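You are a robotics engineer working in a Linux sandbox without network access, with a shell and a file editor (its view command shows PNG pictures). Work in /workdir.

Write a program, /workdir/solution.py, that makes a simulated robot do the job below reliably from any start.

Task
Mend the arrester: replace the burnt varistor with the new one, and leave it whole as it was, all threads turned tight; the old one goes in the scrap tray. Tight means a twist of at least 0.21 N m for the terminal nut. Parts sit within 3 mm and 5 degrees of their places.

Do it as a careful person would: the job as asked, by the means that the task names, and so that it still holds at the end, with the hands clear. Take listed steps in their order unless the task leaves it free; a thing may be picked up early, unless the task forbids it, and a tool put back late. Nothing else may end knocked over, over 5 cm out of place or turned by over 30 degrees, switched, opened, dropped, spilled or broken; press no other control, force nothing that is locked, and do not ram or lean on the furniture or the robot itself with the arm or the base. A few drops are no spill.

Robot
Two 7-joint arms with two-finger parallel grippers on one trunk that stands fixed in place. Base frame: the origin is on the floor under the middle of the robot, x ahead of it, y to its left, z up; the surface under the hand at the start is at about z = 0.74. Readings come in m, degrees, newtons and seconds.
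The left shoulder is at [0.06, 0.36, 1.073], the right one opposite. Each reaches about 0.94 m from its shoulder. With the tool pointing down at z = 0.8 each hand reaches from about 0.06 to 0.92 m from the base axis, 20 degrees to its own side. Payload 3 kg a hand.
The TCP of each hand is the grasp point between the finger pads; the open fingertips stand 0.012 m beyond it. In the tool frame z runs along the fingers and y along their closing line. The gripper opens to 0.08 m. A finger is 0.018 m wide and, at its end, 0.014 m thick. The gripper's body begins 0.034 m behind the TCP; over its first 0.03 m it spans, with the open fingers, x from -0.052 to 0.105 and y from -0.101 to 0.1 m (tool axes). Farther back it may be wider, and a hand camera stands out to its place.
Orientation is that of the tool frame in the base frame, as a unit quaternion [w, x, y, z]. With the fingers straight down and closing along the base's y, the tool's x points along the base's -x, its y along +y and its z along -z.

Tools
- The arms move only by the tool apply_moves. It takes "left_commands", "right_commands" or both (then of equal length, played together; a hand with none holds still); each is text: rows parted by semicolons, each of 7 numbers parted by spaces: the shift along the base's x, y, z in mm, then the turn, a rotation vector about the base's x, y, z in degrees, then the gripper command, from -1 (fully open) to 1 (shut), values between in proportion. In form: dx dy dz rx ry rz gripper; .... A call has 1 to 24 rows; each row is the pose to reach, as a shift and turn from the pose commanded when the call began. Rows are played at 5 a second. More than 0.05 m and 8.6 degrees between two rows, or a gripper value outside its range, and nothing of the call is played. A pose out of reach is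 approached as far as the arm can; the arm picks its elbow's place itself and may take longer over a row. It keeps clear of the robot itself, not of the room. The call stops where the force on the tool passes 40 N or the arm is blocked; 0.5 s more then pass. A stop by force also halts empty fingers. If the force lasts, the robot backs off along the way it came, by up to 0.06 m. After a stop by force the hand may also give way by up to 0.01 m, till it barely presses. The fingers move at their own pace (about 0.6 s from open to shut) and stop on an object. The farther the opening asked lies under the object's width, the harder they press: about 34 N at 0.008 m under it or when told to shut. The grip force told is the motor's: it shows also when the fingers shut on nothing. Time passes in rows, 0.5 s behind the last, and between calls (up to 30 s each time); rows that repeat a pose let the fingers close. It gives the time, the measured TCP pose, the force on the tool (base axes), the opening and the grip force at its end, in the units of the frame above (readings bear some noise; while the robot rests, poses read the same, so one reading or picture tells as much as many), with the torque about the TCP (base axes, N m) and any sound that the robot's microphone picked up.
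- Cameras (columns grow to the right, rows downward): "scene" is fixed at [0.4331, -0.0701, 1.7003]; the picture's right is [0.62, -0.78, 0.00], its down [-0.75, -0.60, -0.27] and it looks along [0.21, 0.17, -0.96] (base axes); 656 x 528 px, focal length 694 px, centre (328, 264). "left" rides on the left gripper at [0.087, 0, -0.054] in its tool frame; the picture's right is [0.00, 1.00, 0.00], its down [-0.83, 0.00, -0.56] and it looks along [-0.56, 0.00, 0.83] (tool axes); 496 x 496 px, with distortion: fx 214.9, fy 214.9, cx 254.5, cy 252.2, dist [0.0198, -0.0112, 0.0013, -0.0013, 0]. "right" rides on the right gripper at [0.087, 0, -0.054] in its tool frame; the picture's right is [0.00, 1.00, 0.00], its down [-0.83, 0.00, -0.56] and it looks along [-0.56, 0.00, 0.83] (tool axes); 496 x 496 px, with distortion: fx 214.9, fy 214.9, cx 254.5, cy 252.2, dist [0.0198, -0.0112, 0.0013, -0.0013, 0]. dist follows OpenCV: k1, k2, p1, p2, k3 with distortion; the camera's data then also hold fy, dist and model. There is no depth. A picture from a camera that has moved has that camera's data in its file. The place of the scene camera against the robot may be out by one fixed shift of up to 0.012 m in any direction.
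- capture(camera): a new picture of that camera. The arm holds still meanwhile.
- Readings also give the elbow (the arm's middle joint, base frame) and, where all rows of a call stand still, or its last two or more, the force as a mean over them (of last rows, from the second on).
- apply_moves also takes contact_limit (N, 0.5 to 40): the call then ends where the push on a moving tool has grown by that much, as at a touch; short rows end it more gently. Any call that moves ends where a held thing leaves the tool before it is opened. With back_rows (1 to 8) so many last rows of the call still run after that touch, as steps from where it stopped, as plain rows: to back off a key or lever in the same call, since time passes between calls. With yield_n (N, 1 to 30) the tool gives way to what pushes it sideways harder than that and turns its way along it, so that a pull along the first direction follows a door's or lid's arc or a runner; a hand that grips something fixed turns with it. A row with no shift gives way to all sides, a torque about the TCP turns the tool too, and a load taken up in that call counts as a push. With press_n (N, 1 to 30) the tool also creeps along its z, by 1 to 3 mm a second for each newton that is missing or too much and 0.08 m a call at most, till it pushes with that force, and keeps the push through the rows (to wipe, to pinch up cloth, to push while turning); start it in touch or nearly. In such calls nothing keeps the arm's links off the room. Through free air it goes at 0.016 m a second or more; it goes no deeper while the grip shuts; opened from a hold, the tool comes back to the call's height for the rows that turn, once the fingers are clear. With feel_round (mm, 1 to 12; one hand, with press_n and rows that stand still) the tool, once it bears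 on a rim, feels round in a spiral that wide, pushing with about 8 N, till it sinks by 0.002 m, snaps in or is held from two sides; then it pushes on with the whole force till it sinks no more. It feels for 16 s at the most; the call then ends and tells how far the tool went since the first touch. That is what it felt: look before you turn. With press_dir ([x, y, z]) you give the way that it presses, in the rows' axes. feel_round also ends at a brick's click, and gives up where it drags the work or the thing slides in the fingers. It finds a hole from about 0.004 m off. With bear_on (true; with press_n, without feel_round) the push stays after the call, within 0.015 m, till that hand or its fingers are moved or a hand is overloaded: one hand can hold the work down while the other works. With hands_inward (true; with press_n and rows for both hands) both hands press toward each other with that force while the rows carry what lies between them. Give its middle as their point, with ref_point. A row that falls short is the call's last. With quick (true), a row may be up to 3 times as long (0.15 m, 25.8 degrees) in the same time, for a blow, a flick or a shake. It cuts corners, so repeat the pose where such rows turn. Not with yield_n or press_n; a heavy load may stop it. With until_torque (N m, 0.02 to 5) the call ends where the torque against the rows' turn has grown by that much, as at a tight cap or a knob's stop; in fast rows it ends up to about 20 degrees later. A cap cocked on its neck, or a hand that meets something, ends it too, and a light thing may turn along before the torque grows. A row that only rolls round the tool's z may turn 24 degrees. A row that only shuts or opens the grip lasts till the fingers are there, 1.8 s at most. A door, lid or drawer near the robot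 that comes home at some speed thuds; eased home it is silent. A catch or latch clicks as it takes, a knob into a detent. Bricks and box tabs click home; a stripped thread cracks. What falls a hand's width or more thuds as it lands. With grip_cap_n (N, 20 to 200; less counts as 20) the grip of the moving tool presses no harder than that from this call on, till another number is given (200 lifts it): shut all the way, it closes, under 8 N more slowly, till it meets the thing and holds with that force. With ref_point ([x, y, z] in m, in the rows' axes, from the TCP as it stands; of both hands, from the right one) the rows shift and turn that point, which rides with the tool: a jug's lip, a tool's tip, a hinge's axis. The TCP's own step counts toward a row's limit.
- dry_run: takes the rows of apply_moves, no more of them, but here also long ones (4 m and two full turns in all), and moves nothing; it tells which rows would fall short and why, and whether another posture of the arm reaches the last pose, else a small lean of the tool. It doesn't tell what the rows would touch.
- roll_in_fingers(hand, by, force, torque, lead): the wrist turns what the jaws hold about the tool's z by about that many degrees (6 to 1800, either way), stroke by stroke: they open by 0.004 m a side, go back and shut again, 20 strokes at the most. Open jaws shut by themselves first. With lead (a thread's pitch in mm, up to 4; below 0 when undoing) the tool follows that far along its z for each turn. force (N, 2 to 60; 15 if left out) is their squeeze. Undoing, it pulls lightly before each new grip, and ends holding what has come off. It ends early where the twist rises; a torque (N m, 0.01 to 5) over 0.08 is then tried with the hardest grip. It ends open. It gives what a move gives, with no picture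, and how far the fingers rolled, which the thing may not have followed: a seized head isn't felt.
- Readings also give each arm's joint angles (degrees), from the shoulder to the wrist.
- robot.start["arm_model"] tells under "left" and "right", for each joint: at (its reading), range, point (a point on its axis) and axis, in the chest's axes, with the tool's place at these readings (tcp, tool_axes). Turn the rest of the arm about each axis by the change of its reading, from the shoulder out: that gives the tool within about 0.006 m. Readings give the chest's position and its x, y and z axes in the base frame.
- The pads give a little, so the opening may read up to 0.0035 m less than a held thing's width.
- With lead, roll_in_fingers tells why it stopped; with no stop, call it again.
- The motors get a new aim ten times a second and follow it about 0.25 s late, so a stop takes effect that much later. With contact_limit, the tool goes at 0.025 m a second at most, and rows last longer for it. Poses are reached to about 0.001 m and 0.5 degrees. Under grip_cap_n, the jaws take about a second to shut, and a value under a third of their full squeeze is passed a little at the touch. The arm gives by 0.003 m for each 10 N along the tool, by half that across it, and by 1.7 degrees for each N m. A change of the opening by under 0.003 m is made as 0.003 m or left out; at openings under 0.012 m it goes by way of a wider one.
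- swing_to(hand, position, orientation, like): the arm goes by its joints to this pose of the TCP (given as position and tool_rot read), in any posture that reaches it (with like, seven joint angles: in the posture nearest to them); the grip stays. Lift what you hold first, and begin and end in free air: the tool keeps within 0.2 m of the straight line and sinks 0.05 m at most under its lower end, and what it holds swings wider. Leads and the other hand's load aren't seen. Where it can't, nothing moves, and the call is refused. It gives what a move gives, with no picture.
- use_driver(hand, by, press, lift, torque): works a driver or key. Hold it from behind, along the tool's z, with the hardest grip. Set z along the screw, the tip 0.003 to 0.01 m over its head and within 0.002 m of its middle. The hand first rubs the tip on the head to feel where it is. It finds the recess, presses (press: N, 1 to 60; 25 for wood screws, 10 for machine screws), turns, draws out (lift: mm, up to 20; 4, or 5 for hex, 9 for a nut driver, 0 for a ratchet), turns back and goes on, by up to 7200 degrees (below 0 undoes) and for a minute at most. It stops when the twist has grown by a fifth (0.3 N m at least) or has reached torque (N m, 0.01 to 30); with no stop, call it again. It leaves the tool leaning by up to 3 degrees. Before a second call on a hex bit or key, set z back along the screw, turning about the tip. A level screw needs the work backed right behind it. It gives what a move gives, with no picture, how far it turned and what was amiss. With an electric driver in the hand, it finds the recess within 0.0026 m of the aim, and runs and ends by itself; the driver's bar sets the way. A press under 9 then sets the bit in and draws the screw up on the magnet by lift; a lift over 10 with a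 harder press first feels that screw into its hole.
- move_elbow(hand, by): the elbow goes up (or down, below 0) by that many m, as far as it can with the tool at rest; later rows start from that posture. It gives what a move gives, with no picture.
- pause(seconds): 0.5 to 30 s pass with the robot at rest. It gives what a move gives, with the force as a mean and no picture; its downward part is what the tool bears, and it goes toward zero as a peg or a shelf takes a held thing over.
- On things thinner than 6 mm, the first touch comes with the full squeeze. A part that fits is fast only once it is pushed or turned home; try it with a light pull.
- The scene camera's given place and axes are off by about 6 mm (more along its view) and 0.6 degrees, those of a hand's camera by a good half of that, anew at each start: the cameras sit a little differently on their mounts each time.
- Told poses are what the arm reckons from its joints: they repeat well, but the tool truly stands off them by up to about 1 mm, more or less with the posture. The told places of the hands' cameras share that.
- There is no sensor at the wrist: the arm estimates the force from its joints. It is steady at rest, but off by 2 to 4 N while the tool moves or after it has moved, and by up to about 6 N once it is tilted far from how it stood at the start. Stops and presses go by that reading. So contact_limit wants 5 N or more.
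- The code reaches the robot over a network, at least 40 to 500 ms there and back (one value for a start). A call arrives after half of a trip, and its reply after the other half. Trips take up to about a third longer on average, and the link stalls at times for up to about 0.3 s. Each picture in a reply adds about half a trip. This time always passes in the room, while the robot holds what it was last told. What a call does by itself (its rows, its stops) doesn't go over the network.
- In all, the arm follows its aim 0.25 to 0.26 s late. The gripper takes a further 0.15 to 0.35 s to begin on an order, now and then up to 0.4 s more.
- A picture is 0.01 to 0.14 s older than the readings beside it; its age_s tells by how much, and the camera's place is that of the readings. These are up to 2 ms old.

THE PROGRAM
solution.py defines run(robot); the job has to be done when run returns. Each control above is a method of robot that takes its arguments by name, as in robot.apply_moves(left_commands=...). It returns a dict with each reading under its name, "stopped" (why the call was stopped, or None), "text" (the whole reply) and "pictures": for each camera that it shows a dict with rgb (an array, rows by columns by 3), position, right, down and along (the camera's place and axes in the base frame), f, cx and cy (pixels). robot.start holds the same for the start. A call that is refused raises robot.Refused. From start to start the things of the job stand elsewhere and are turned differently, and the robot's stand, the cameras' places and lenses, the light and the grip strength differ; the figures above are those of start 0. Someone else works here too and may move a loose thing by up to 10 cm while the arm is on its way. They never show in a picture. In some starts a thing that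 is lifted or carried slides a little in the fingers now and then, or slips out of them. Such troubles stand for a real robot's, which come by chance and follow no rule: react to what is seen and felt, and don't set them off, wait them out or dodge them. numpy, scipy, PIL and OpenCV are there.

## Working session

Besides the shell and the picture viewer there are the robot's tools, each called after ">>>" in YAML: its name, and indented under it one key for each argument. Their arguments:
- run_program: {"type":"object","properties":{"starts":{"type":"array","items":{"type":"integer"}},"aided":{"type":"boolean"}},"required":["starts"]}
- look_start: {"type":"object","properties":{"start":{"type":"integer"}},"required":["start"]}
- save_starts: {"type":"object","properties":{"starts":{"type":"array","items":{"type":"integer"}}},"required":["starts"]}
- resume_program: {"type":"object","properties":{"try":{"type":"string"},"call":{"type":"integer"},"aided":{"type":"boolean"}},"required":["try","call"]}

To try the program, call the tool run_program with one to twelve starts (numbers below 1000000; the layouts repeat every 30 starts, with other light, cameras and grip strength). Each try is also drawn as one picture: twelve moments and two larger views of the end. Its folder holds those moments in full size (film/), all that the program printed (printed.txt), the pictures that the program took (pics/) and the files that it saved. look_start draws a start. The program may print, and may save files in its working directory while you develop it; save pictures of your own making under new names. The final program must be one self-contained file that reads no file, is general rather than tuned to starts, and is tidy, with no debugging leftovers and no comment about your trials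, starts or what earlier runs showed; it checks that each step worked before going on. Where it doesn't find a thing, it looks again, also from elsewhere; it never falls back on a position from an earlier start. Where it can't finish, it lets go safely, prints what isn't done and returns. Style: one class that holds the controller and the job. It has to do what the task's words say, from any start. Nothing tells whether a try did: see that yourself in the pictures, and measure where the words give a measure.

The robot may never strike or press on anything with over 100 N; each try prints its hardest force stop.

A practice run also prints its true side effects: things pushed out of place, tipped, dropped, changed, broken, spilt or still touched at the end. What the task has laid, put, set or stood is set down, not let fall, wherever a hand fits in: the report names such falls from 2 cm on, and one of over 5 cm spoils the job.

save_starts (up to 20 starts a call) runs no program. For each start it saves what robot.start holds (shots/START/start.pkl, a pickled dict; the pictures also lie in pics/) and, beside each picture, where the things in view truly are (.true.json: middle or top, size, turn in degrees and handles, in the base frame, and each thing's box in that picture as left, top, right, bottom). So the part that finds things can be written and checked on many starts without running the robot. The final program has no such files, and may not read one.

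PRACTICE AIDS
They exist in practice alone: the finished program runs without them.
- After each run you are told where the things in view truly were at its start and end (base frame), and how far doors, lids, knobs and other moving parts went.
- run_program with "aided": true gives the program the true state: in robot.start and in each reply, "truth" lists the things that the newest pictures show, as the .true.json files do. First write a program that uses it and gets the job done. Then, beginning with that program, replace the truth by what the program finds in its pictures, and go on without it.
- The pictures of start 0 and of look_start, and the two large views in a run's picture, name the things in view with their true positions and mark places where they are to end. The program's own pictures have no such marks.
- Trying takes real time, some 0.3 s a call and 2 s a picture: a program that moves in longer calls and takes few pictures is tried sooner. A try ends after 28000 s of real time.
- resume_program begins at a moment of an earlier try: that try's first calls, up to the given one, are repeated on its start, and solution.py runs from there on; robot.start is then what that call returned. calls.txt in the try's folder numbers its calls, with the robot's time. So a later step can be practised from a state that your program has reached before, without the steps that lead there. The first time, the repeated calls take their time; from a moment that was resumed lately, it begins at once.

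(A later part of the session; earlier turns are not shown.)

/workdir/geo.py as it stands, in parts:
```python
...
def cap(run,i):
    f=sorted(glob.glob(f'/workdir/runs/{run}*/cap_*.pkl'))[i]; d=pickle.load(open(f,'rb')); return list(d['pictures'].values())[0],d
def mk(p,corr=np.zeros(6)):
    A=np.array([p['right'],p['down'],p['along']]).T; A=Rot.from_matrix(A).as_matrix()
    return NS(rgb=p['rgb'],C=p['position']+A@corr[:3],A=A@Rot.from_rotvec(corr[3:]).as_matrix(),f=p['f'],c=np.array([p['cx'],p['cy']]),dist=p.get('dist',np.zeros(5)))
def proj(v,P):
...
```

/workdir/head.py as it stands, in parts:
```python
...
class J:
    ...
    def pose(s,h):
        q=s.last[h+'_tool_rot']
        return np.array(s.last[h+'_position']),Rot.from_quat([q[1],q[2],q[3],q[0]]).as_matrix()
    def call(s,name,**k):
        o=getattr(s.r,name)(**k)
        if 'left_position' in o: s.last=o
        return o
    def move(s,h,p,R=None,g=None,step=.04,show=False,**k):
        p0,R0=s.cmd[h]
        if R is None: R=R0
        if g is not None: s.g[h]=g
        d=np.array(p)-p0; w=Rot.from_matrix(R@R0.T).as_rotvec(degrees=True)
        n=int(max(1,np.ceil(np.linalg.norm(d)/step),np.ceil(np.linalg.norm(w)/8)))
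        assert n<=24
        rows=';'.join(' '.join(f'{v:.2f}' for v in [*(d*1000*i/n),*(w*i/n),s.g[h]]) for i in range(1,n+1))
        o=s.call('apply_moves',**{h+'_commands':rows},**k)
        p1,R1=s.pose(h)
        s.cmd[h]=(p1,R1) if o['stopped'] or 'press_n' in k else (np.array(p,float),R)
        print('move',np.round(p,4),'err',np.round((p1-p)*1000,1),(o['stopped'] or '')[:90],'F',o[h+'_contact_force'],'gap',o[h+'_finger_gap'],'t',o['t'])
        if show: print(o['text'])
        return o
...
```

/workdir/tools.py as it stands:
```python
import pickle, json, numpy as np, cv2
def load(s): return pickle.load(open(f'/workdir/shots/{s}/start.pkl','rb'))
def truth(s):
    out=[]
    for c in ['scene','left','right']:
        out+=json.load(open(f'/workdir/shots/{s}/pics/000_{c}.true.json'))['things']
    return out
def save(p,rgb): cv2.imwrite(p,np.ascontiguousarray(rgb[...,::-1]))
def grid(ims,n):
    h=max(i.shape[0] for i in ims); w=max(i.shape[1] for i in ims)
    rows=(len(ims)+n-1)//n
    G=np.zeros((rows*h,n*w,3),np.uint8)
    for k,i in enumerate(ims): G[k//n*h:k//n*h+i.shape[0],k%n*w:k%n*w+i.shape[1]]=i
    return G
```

View /workdir/v/a.png

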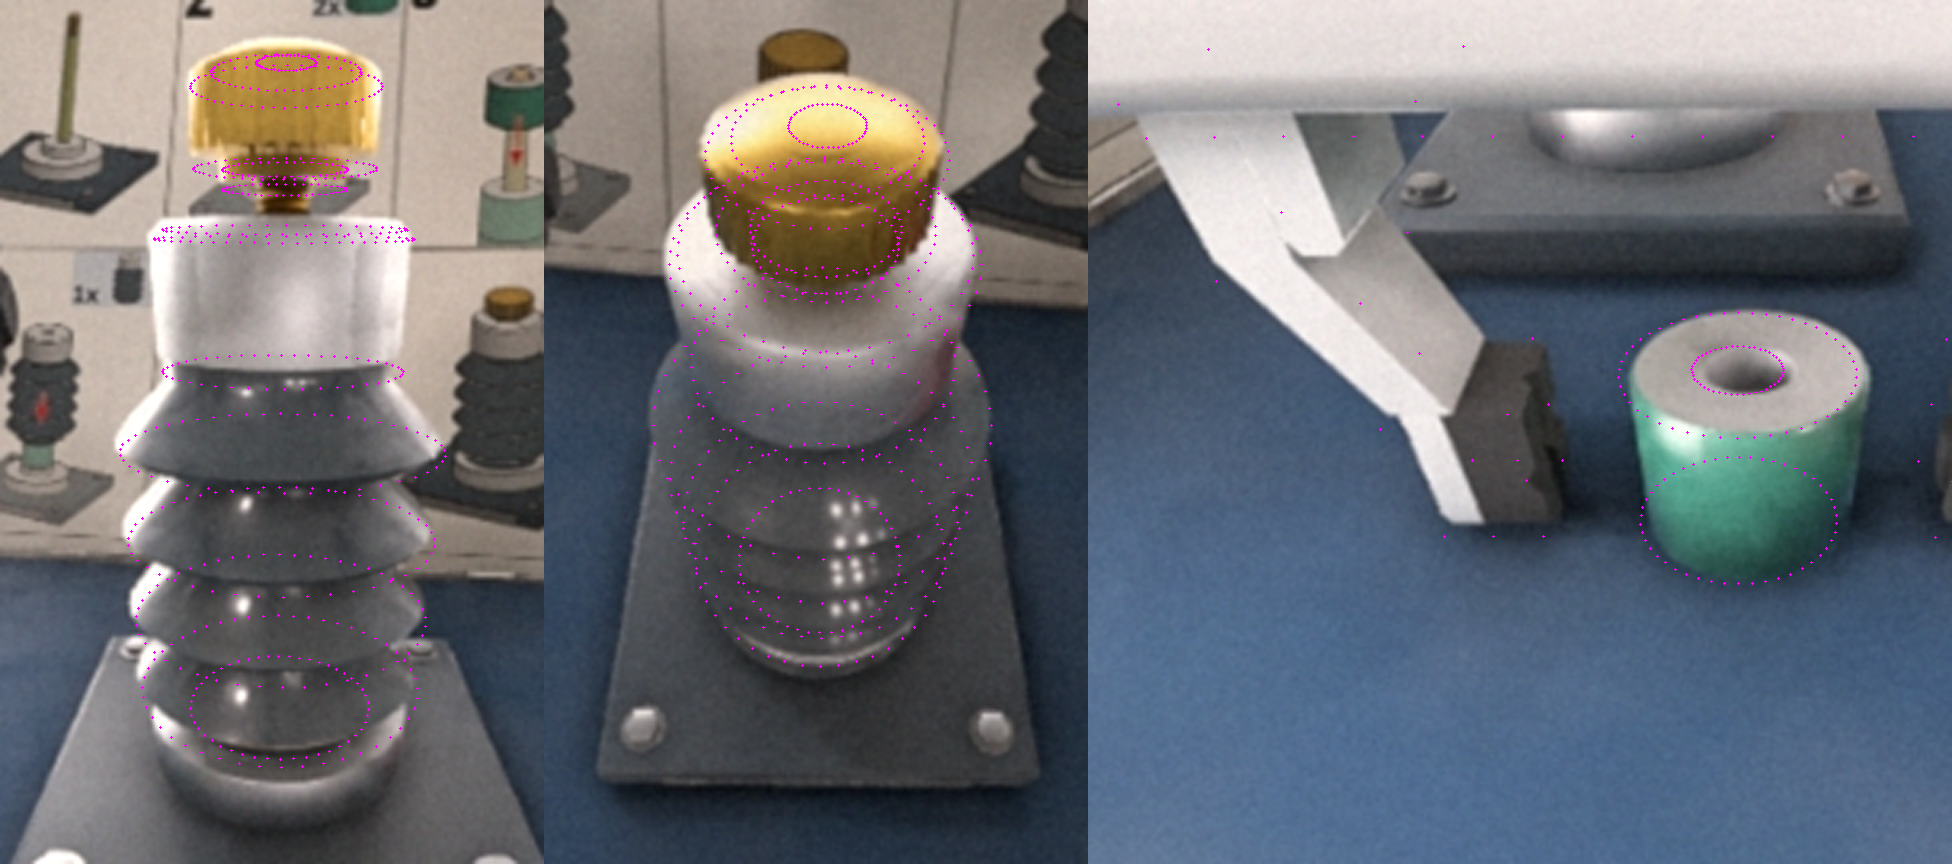

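```bash
cd /workdir
cat > vis.py <<'E'
from types import SimpleNamespace

import cv2
import numpy as np
from scipy.ndimage import map_coordinates
from scipy.spatial.transform import Rotation

UP = np.array([0.0, 0.0, 1.0])
RING = np.stack([np.cos(np.arange(48) * np.pi / 24), np.sin(np.arange(48) * np.pi / 24)], 1)


def turned(vector):
    return Rotation.from_rotvec(vector).as_matrix()


def ring(z, radius, at=(0.0, 0.0)):
    return np.c_[RING * radius + at, np.full(len(RING), z)]


def body(points, rims=(), outlined=True):
    """A convex piece of a model; rims are (points, side) of edges on its upper (1) or lower (-1) face."""
    return SimpleNamespace(points=points, rims=rims, outlined=outlined,
                           low=points[:, 2].min(), high=points[:, 2].max())


def lathed(profile, rims=(), outlined=True):
    """A convex round piece from its (z, radius) profile and the (z, radius, side) of its rims."""
    return body(np.vstack([ring(z, r) for z, r in profile]),
                [(ring(z, r), side) for z, r, side in rims], outlined)


def project(view, points):
    local = (np.asarray(points) - view.position) @ view.axes
    depth = np.maximum(local[..., 2], 1e-3)
    x, y = np.clip(local[..., 0] / depth, -1.9, 1.9), np.clip(local[..., 1] / depth, -1.9, 1.9)
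    k1, k2, p1, p2, k3 = view.dist
    r = np.minimum(x * x + y * y, 3.0)
    gain = 1 + r * (k1 + r * (k2 + r * k3))
    return np.stack([x * gain + 2 * p1 * x * y + p2 * (r + 2 * x * x),
                     y * gain + p1 * (r + 2 * y * y) + 2 * p2 * x * y], -1) * view.focal + view.centre


def corrected(view, change):
    """The view with its camera shifted and turned by six numbers in its own axes."""
    moved = SimpleNamespace(**vars(view))
    moved.position = view.position + view.axes @ change[:3]
    moved.axes = view.axes @ turned(change[3:])
    return moved


def fill(mask, pixels, grow=0):
    hull = np.round(cv2.convexHull(np.float32(pixels)) * 16).astype(np.int32)
    cv2.fillConvexPoly(mask, hull, 1, cv2.LINE_8, 4)
    if grow:
        cv2.polylines(mask, [hull], True, 1, 2 * grow, cv2.LINE_8, 4)
    return mask


def sampled(image, pixels):
    return map_coordinates(image, [pixels[..., 1], pixels[..., 0]], order=1, mode='nearest')


def outline(view, model, origin, axes, hidden=None):
    """Points (model frame) along the visible edges of a model, with their normals in the picture."""
    eye = (view.position - origin) @ axes
    covered = (view.hand_mask if hidden is None else hidden).copy()
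    points, normals = [np.zeros((0, 3))], [np.zeros((0, 2))]
    for piece in sorted(model, key=lambda b: max(b.low - eye[2], eye[2] - b.high)):
        pixels = project(view, piece.points @ axes.T + origin)
        hull = cv2.convexHull(np.float32(pixels), returnPoints=False)[:, 0]
        loops = [piece.points[hull]] if piece.outlined else []
        loops += [rim for rim, side in piece.rims if (eye[2] - rim[0, 2]) * side > 0.01]
        for loop in loops:
            loop = np.vstack([loop, loop[:1]])
            steps = np.diff(project(view, loop @ axes.T + origin), axis=0)
            lengths = np.linalg.norm(steps, axis=1) + 1e-9
            ends = np.r_[0, np.cumsum(lengths)]
            along = np.linspace(0, ends[-1], int(np.clip(ends[-1] / 2.5, 12, 160)), endpoint=False)
            k = np.minimum(np.searchsorted(ends, along, 'right') - 1, len(steps) - 1)
            spots = loop[k] + (loop[k + 1] - loop[k]) * ((along - ends[k]) / lengths[k])[:, None]
            at = project(view, spots @ axes.T + origin)
            seen = (at > 3).all(1) & (at < np.array(covered.shape[::-1]) - 4).all(1)
            seen &= sampled(covered, at) == 0
            points.append(spots[seen])
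            normals.append((steps[k][:, ::-1] * [1, -1] / lengths[k, None])[seen])
        fill(covered, pixels, 1)
    return np.vstack(points), np.vstack(normals)


def edges_near(view, pixels, normals, reach):
    """For each point the offset of the clearest edge along its normal, and that edge's strength."""
    offsets = np.arange(-reach - 1.5, reach + 1.6, 0.5)
    lines = pixels[:, None, None] + normals[:, None, None] * offsets[None, :, None, None] \
        + (normals[:, ::-1] * [1, -1])[:, None, None] * np.array([-1.0, 0.0, 1.0])[None, None, :, None]
    colour = np.stack([sampled(view.rgb[..., c], lines).mean(2) for c in range(3)], -1)
    slope = np.linalg.norm(colour[:, 4:] - colour[:, :-4], axis=2)
    slope /= np.sqrt(colour[:, 2:-2].mean(2) + 0.05)
    before, here, after = slope[:, :-2], slope[:, 1:-1], slope[:, 2:]
    offsets = offsets[3:-3]
    merit = np.sqrt(here) * ((here >= before) & (here > after)) * np.exp(-0.5 * (offsets / reach) ** 2)
    k, rows = merit.argmax(1), np.arange(len(pixels))
    a, b, c = before[rows, k], here[rows, k], after[rows, k]
    return offsets[k] + 0.25 * (a - c) / np.minimum(a - 2 * b + c, -1e-6), b * (merit[rows, k] > 0)


def align(setting, spread, reaches=(5, 4, 3, 2, 2)):
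    """Fits models to the edges in pictures.

    setting(numbers) lists (view, model, origin, axes); spread says how far each number may stray
    from zero. Returns the numbers and the share of the outline that lies on an edge.
    """
    spread = np.asarray(spread, float)
    free = np.flatnonzero(spread)
    numbers, share = np.zeros(len(spread)), 0.0
    for reach in reaches:
        found = []
        for view, model, origin, axes in setting(numbers):
            points, normals = outline(view, model, origin, axes)
            pixels = project(view, points @ axes.T + origin)
            offset, strength = edges_near(view, pixels, normals, reach)
            found.append((points, normals, (pixels * normals).sum(1) + np.clip(offset, -reach, reach), strength))
        strength = np.concatenate([f[3] for f in found])
        if len(strength) < 10:
            return numbers, 0.0

        def misfit(trial):
            return np.concatenate([(project(view, points @ axes.T + origin) * normals).sum(1) - target
                                   for (view, _, origin, axes), (points, normals, target, _)
                                   in zip(setting(trial), found)])

        error, slopes = misfit(numbers), []
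        for i in free:
            slopes.append((misfit(numbers + np.eye(len(spread))[i] * 1e-5) - error) / 1e-5)
        slopes, step = np.stack(slopes, 1), np.zeros(len(free))
        clear = np.clip((strength - 0.04) / 0.1, 0, 1)
        for width in np.geomspace(reach, 0.3 * reach, 5):
            weight = clear / (1 + ((error + slopes @ step) / width) ** 2) ** 2
            step = np.linalg.solve(slopes.T * weight @ slopes + np.diag(spread[free] ** -2.0),
                                   -slopes.T * weight @ error - numbers[free] / spread[free] ** 2)
        numbers[free] += step
        share = float(np.mean((np.abs(error + slopes @ step) < 0.9) & (strength > 0.07)))
    return numbers, share


def hand_mask(view, position, axes, gap, grow):
    """Where the hand's own fingers and body stand in its camera's picture."""
    mask = np.zeros(view.rgb.shape[:2], np.uint8)
    pad = [(0, .012), (.012, .012), (0, -.006), (.016, -.004)]
    shank = [(0, -.006), (.016, -.002), (.029, -.019), (.029, -.036), (.004, -.036)]
    pieces = [[(x, side * (gap / 2 + y), z) for y, z in shape for x in (-half, half)]
              for shape, half in ((pad, .009), (shank, .011)) for side in (-1, 1)]
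    for piece in pieces:
        fill(mask, project(view, np.array(piece) @ axes.T + position), grow)
    edge = project(view, np.array([-.02, 0, -.034]) @ axes.T + position)
    mask[int(edge[1]) - 4 - grow:] = 1
    return mask
E
cat > fitdims.py <<'E'
from vis import *
from geo import cap, overlay as ov0, save, grid
import sys
from types import SimpleNamespace as NS
def mkview(p,st=None,h='left'):
    A=Rotation.from_matrix(np.array([p['right'],p['down'],p['along']]).T).as_matrix()
    v=NS(rgb=p['rgb'].astype(np.float32)/255,raw=p['rgb'],position=np.array(p['position']),axes=A,focal=np.array([p['f'],p['fy']]),centre=np.array([p['cx'],p['cy']]),dist=p['dist'])
    q=st[h+'_tool_rot']; R=Rotation.from_quat([*q[1:],q[0]]).as_matrix()
    v.hand_mask=hand_mask(v,np.array(st[h+'_position']),R,st[h+'_finger_gap'],3)
    return v
def draw(items,box,k):
    v=items[0][0]; x0,y0,w,h=box
    raw=(v.rgb*255).clip(0,255).astype(np.uint8); raw=np.where(v.hand_mask[...,None]>0,raw*[1,.8,.8],raw).astype(np.uint8)
    im=cv2.resize(np.ascontiguousarray(raw[y0:y0+h,x0:x0+w]),None,fx=k,fy=k,interpolation=cv2.INTER_CUBIC)
    for v,m,o,A in items:
        P,N=outline(v,m,o,A); uv=(project(v,P@A.T+o)-[x0,y0]+.5)*k-.5
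        for u in uv: cv2.circle(im,(int(round(u[0])),int(round(u[1]))),1,(255,0,255),-1)
    return np.ascontiguousarray(im[::-1,::-1])
if __name__=='__main__':
    names=dict(ph=.055,pz=.752,bx=.043,br=.006,boss=.03,capr=.0235,cap0=.079,shr=.033,sh0=.007,shp=.019,nr=.016,n0=.003,n1=.0155,n2=.017,n2r=.012,vr=.015,vh=.0058,hh=.0058)
    def models(d):
        h=d['ph']; top=np.array([[h,h,d['pz']],[-h,h,d['pz']],[-h,-h,d['pz']],[h,-h,d['pz']]])
        plate=[body(top,[(top,1)]+[(ring(d['pz']+.001,d['br'],(a*d['bx'],b*d['bx'])),1) for a in(-1,1) for b in(-1,1)],False),lathed([(.752,d['boss']),(.7635,d['boss'])])]
        H=[lathed([(z,d['shr']),(z+.001,d['shr']),(z+.014,.0215)]) for z in d['sh0']+d['shp']*np.arange(4)]+[lathed([(d['cap0'],d['capr']),(.1015,d['capr']),(.103,d['capr']-.0015)],[(.103,d['hh'],1)])]
        N=[lathed([(d['n0'],d['nr']),(d['n1'],d['nr']),(d['n2'],d['n2r']),(.018,.005)])]
        V=[lathed([(0,d['vr']),(.022,d['vr'])],[(.022,d['vr'],1),(.022,d['vh'],1)])]
        return plate,H,N,V
    def up(m,z,rims=True): return [body(b.points+[0,0,z],[(r+[0,0,z],s) for r,s in b.rims] if rims else [],b.outlined) for b in m]
    import pickle,glob
    def V(run,i):
        p,d=cap(run,i)
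        st=d.get('state')
        if st is None:
            R=np.array([p['right'],p['down'],p['along']]).T@np.array([[0,1,0],[-.828,0,-.561],[-.561,0,.828]]); R=Rotation.from_matrix(R); q=R.as_quat()
            st={'left_tool_rot':[q[3],*q[:3]],'left_position':p['position']-R.apply([.0867,.002,-.0528]),'left_finger_gap':.08}
        return mkview(p,st)
    whole=[V('003',i) for i in (1,2,3,4,6)]+[V('008',4),V('008',5)]
    var=[V('009',3),V('009',4),V('003',3),V('003',4)]
    hous=[V('010',2),V('005',13)]
    side=[V('004',14)]
    keys=list(names)
    I=np.eye(3)
    def setting(t):
        d={k:names[k]+t[15+i] for i,k in enumerate(keys)}; plate,H,N,Vv=models(d)
        o=np.array([.7+t[6],.08+t[7],0]); 
        full=plate+up(H,.764,False)+up(N,.867)
        return [(corrected(v,t[:6]),full,o,I) for v in whole]+[(corrected(v,t[:6]),Vv,np.array([.677+t[8],.212+t[9],.74]),I) for v in var]+\
          [(corrected(hous[0],t[:6]),H,np.array([.539+t[10],.202+t[11],.74]),I),(corrected(hous[1],t[:6]),H,np.array([.56+t[12],.2+t[13],.74]),I),(corrected(side[0],t[:6]),plate+up(H,.764,False)+up(N,.8733+t[14]),o,I)]
    # outer loop for shape numbers: coordinate-free Gauss-Newton using outline re-extraction
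    t0=np.zeros(15+len(keys))
    t,sh=align(lambda a:setting(np.r_[a,t0[15:]]),[.003]*3+[.006]*3+[.002]*9,(6,5,4,3,2,2,2)); t0[:15]=t
    print(np.round(t*1000,2),sh)
    def cost(t):
        c=0
        for v,m,o,A in setting(t):
            P,N=outline(v,m,o,A); off,s=edges_near(v,project(v,P@A.T+o),N,2)
            c+=np.sum(np.clip((s-.04)/.1,0,1)*np.exp(-.5*(off/.6)**2))/max(len(P),1)
        return c
    for it in range(3):
        for i,k in enumerate(keys):
            ds=np.linspace(-1,1,7)*(.0012 if it==0 else .0005)
            cs=[cost(t0+np.eye(len(t0))[15+i]*d) for d in ds]; t0[15+i]+=ds[int(np.argmax(cs))]
        t,sh=align(lambda a:setting(np.r_[t0[:15]+a,t0[15:]]),[.003]*3+[.006]*3+[.002]*9,(2,2,2)); t0[:15]+=t
        print(np.round(t0[:15]*1000,2),sh); print({k:round(names[k]+t0[15+i],4) for i,k in enumerate(keys)})
    S=setting(t0)
    save('v/a.png',grid([draw([S[i]],(165,130,180,270),2.7) for i in (2,4,6,13)]+[draw([S[8]],(200,270,180,180),2.7),draw([S[11]],(165,130,180,270),2.7)],4))
E
time python3 fitdims.py | sed 's/np.float64//g'
```

```text
[  0.09  -3.62  -0.93 -13.48   8.84  -4.57  -0.33   1.87  -0.43   2.03
   0.16   2.15  -0.34   1.25   0.  ] 0.6610362497627633
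[ 0.07 -2.98 -0.63 -9.37  8.94 -4.47 -0.38  1.85 -0.45  2.03 -0.05  2.17
 -0.64  1.22  0.  ] 0.7218957345971564
{'ph': (0.055), 'pz': (0.7516), 'bx': (0.0438), 'br': (0.0056), 'boss': (0.0308), 'capr': (0.0235), 'cap0': (0.0798), 'shr': (0.033), 'sh0': (0.0074), 'shp': (0.019), 'nr': (0.0156), 'n0': (0.003), 'n1': (0.0151), 'n2': (0.017), 'n2r': (0.012), 'vr': (0.015), 'vh': (0.0054), 'hh': (0.0046)}
[ 0.04 -2.56 -0.57 -6.72  8.94 -4.33 -0.41  1.84 -0.48  1.96 -0.11  2.15
 -0.76  1.16  0.  ] 0.7404449515116942
{'ph': (0.055), 'pz': (0.7511), 'bx': (0.044), 'br': (0.0054), 'boss': (0.0308), 'capr': (0.0235), 'cap0': (0.0803), 'shr': (0.0332), 'sh0': (0.0076), 'shp': (0.019), 'nr': (0.0156), 'n0': (0.0032), 'n1': (0.0151), 'n2': (0.0165), 'n2r': (0.0122), 'vr': (0.015), 'vh': (0.0054), 'hh': (0.0051)}
[ 0.08 -2.   -0.22 -3.21  8.83 -4.36 -0.4   1.85 -0.46  1.86 -0.07  2.15
 -0.84  1.17  0.  ] 0.758496297702677
{'ph': (0.055), 'pz': (0.7506), 'bx': (0.044), 'br': (0.0056), 'boss': (0.031), 'capr': (0.0235), 'cap0': (0.0803), 'shr': (0.033), 'sh0': (0.0076), 'shp': (0.019), 'nr': (0.0156), 'n0': (0.0033), 'n1': (0.0151), 'n2': (0.0163), 'n2r': (0.0125), 'vr': (0.0148), 'vh': (0.0049), 'hh': (0.0051)}
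real	0m24.150s
user	0m23.370s
sys	0m0.196s
```

View /workdir/v/a.png

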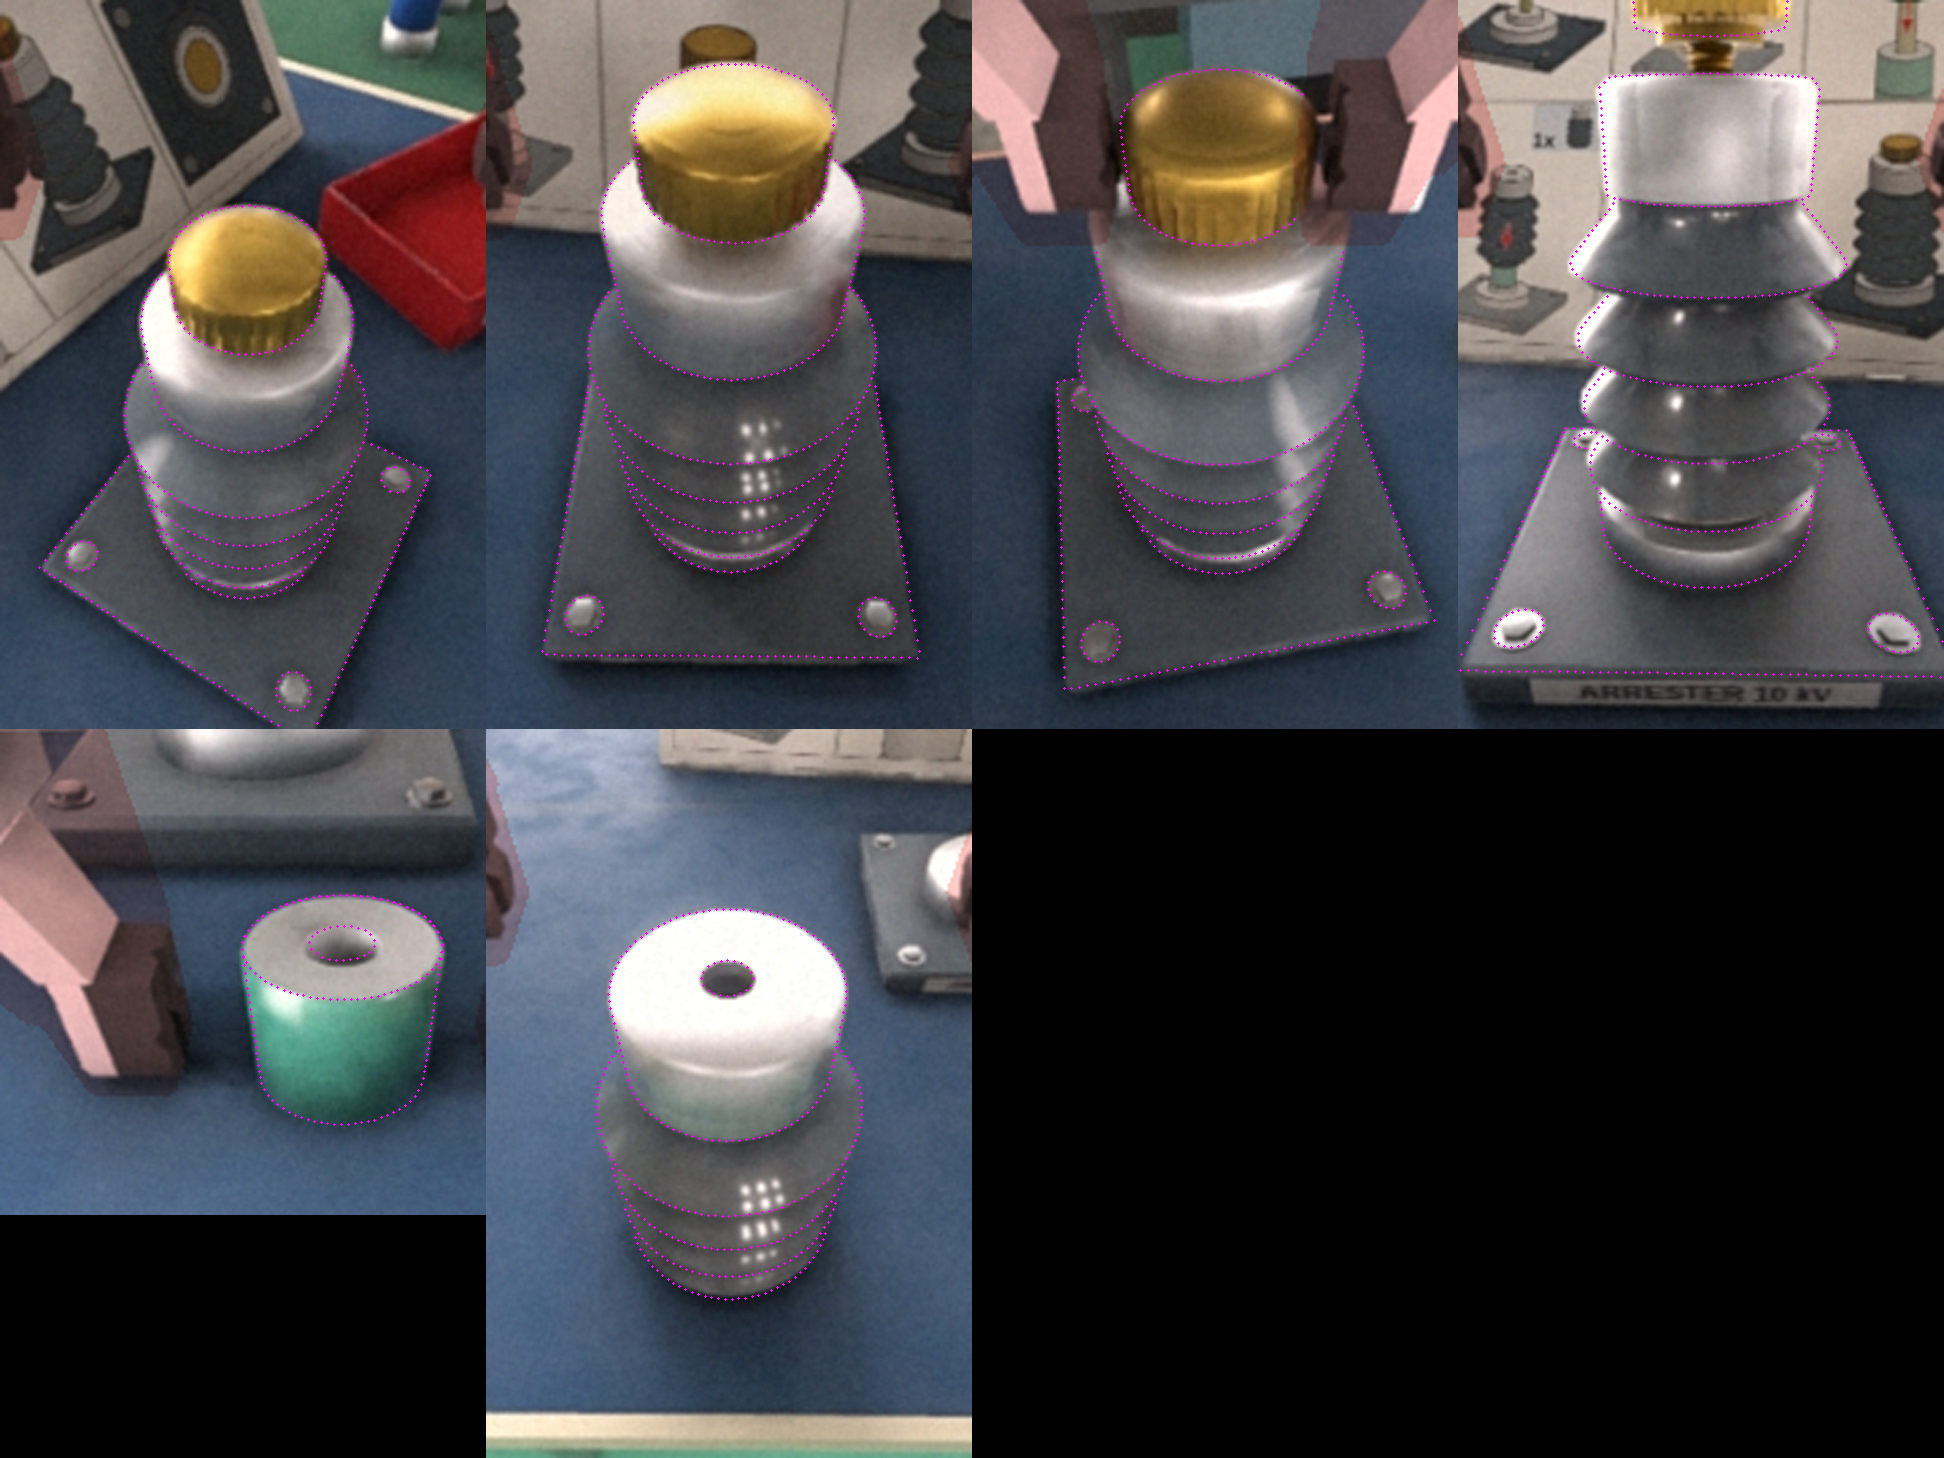

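```bash
cd /workdir && ls && cat vis.py
```

```text
fitdims.py
geo.py
head.py
pics
runs
shots
show.py
solution.py
start0
tools.py
v
vis.py
from types import SimpleNamespace

import cv2
import numpy as np
from scipy.ndimage import map_coordinates
from scipy.spatial.transform import Rotation

UP = np.array([0.0, 0.0, 1.0])
RING = np.stack([np.cos(np.arange(48) * np.pi / 24), np.sin(np.arange(48) * np.pi / 24)], 1)


def turned(vector):
    return Rotation.from_rotvec(vector).as_matrix()


def ring(z, radius, at=(0.0, 0.0)):
    return np.c_[RING * radius + at, np.full(len(RING), z)]


def body(points, rims=(), outlined=True):
    """A convex piece of a model; rims are (points, side) of edges on its upper (1) or lower (-1) face."""
    return SimpleNamespace(points=points, rims=rims, outlined=outlined,
                           low=points[:, 2].min(), high=points[:, 2].max())


def lathed(profile, rims=(), outlined=True):
    """A convex round piece from its (z, radius) profile and the (z, radius, side) of its rims."""
    return body(np.vstack([ring(z, r) for z, r in profile]),
                [(ring(z, r), side) for z, r, side in rims], outlined)


def project(view, points):
    local = (np.asarray(points) - view.position) @ view.axes
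    depth = np.maximum(local[..., 2], 1e-3)
    x, y = np.clip(local[..., 0] / depth, -1.9, 1.9), np.clip(local[..., 1] / depth, -1.9, 1.9)
    k1, k2, p1, p2, k3 = view.dist
    r = np.minimum(x * x + y * y, 3.0)
    gain = 1 + r * (k1 + r * (k2 + r * k3))
    return np.stack([x * gain + 2 * p1 * x * y + p2 * (r + 2 * x * x),
                     y * gain + p1 * (r + 2 * y * y) + 2 * p2 * x * y], -1) * view.focal + view.centre


def corrected(view, change):
    """The view with its camera shifted and turned by six numbers in its own axes."""
    moved = SimpleNamespace(**vars(view))
    moved.position = view.position + view.axes @ change[:3]
    moved.axes = view.axes @ turned(change[3:])
    return moved


def fill(mask, pixels, grow=0):
    hull = np.round(cv2.convexHull(np.float32(pixels)) * 16).astype(np.int32)
    cv2.fillConvexPoly(mask, hull, 1, cv2.LINE_8, 4)
    if grow:
        cv2.polylines(mask, [hull], True, 1, 2 * grow, cv2.LINE_8, 4)
    return mask


def sampled(image, pixels):
    return map_coordinates(image, [pixels[..., 1], pixels[..., 0]], order=1, mode='nearest')


def outline(view, model, origin, axes, hidden=None):
    """Points (model frame) along the visible edges of a model, with their normals in the picture."""
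    eye = (view.position - origin) @ axes
    covered = (view.hand_mask if hidden is None else hidden).copy()
    points, normals = [np.zeros((0, 3))], [np.zeros((0, 2))]
    for piece in sorted(model, key=lambda b: max(b.low - eye[2], eye[2] - b.high)):
        pixels = project(view, piece.points @ axes.T + origin)
        hull = cv2.convexHull(np.float32(pixels), returnPoints=False)[:, 0]
        loops = [piece.points[hull]] if piece.outlined else []
        loops += [rim for rim, side in piece.rims if (eye[2] - rim[0, 2]) * side > 0.01]
        for loop in loops:
            loop = np.vstack([loop, loop[:1]])
            steps = np.diff(project(view, loop @ axes.T + origin), axis=0)
            lengths = np.linalg.norm(steps, axis=1) + 1e-9
            ends = np.r_[0, np.cumsum(lengths)]
            along = np.linspace(0, ends[-1], int(np.clip(ends[-1] / 2.5, 12, 160)), endpoint=False)
            k = np.minimum(np.searchsorted(ends, along, 'right') - 1, len(steps) - 1)
            spots = loop[k] + (loop[k + 1] - loop[k]) * ((along - ends[k]) / lengths[k])[:, None]
            at = project(view, spots @ axes.T + origin)
            seen = (at > 3).all(1) & (at < np.array(covered.shape[::-1]) - 4).all(1)
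            seen &= sampled(covered, at) == 0
            points.append(spots[seen])
            normals.append((steps[k][:, ::-1] * [1, -1] / lengths[k, None])[seen])
        fill(covered, pixels, 1)
    return np.vstack(points), np.vstack(normals)


def edges_near(view, pixels, normals, reach):
    """For each point the offset of the clearest edge along its normal, and that edge's strength."""
    offsets = np.arange(-reach - 1.5, reach + 1.6, 0.5)
    lines = pixels[:, None, None] + normals[:, None, None] * offsets[None, :, None, None] \
        + (normals[:, ::-1] * [1, -1])[:, None, None] * np.array([-1.0, 0.0, 1.0])[None, None, :, None]
    colour = np.stack([sampled(view.rgb[..., c], lines).mean(2) for c in range(3)], -1)
    slope = np.linalg.norm(colour[:, 4:] - colour[:, :-4], axis=2)
    slope /= np.sqrt(colour[:, 2:-2].mean(2) + 0.05)
    before, here, after = slope[:, :-2], slope[:, 1:-1], slope[:, 2:]
    offsets = offsets[3:-3]
    merit = np.sqrt(here) * ((here >= before) & (here > after)) * np.exp(-0.5 * (offsets / reach) ** 2)
    k, rows = merit.argmax(1), np.arange(len(pixels))
    a, b, c = before[rows, k], here[rows, k], after[rows, k]
    return offsets[k] + 0.25 * (a - c) / np.minimum(a - 2 * b + c, -1e-6), b * (merit[rows, k] > 0)


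def align(setting, spread, reaches=(5, 4, 3, 2, 2)):
    """Fits models to the edges in pictures.

    setting(numbers) lists (view, model, origin, axes); spread says how far each number may stray
    from zero. Returns the numbers and the share of the outline that lies on an edge.
    """
    spread = np.asarray(spread, float)
    free = np.flatnonzero(spread)
    numbers, share = np.zeros(len(spread)), 0.0
    for reach in reaches:
        found = []
        for view, model, origin, axes in setting(numbers):
            points, normals = outline(view, model, origin, axes)
            pixels = project(view, points @ axes.T + origin)
            offset, strength = edges_near(view, pixels, normals, reach)
            found.append((points, normals, (pixels * normals).sum(1) + np.clip(offset, -reach, reach), strength))
        strength = np.concatenate([f[3] for f in found])
        if len(strength) < 10:
            return numbers, 0.0

        def misfit(trial):
            return np.concatenate([(project(view, points @ axes.T + origin) * normals).sum(1) - target
                                   for (view, _, origin, axes), (points, normals, target, _)
                                   in zip(setting(trial), found)])

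        error, slopes = misfit(numbers), []
        for i in free:
            slopes.append((misfit(numbers + np.eye(len(spread))[i] * 1e-5) - error) / 1e-5)
        slopes, step = np.stack(slopes, 1), np.zeros(len(free))
        clear = np.clip((strength - 0.04) / 0.1, 0, 1)
        for width in np.geomspace(reach, 0.3 * reach, 5):
            weight = clear / (1 + ((error + slopes @ step) / width) ** 2) ** 2
            step = np.linalg.solve(slopes.T * weight @ slopes + np.diag(spread[free] ** -2.0),
                                   -slopes.T * weight @ error - numbers[free] / spread[free] ** 2)
        numbers[free] += step
        share = float(np.mean((np.abs(error + slopes @ step) < 0.9) & (strength > 0.07)))
    return numbers, share


def hand_mask(view, position, axes, gap, grow):
    """Where the hand's own fingers and body stand in its camera's picture."""
    mask = np.zeros(view.rgb.shape[:2], np.uint8)
    pad = [(0, .012), (.012, .012), (0, -.006), (.016, -.004)]
    shank = [(0, -.006), (.016, -.002), (.029, -.019), (.029, -.036), (.004, -.036)]
    pieces = [[(x, side * (gap / 2 + y), z) for y, z in shape for x in (-half, half)]
              for shape, half in ((pad, .009), (shank, .011)) for side in (-1, 1)]
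    for piece in pieces:
        fill(mask, project(view, np.array(piece) @ axes.T + position), grow)
    edge = project(view, np.array([-.02, 0, -.034]) @ axes.T + position)
    mask[int(edge[1]) - 4 - grow:] = 1
    return mask
```

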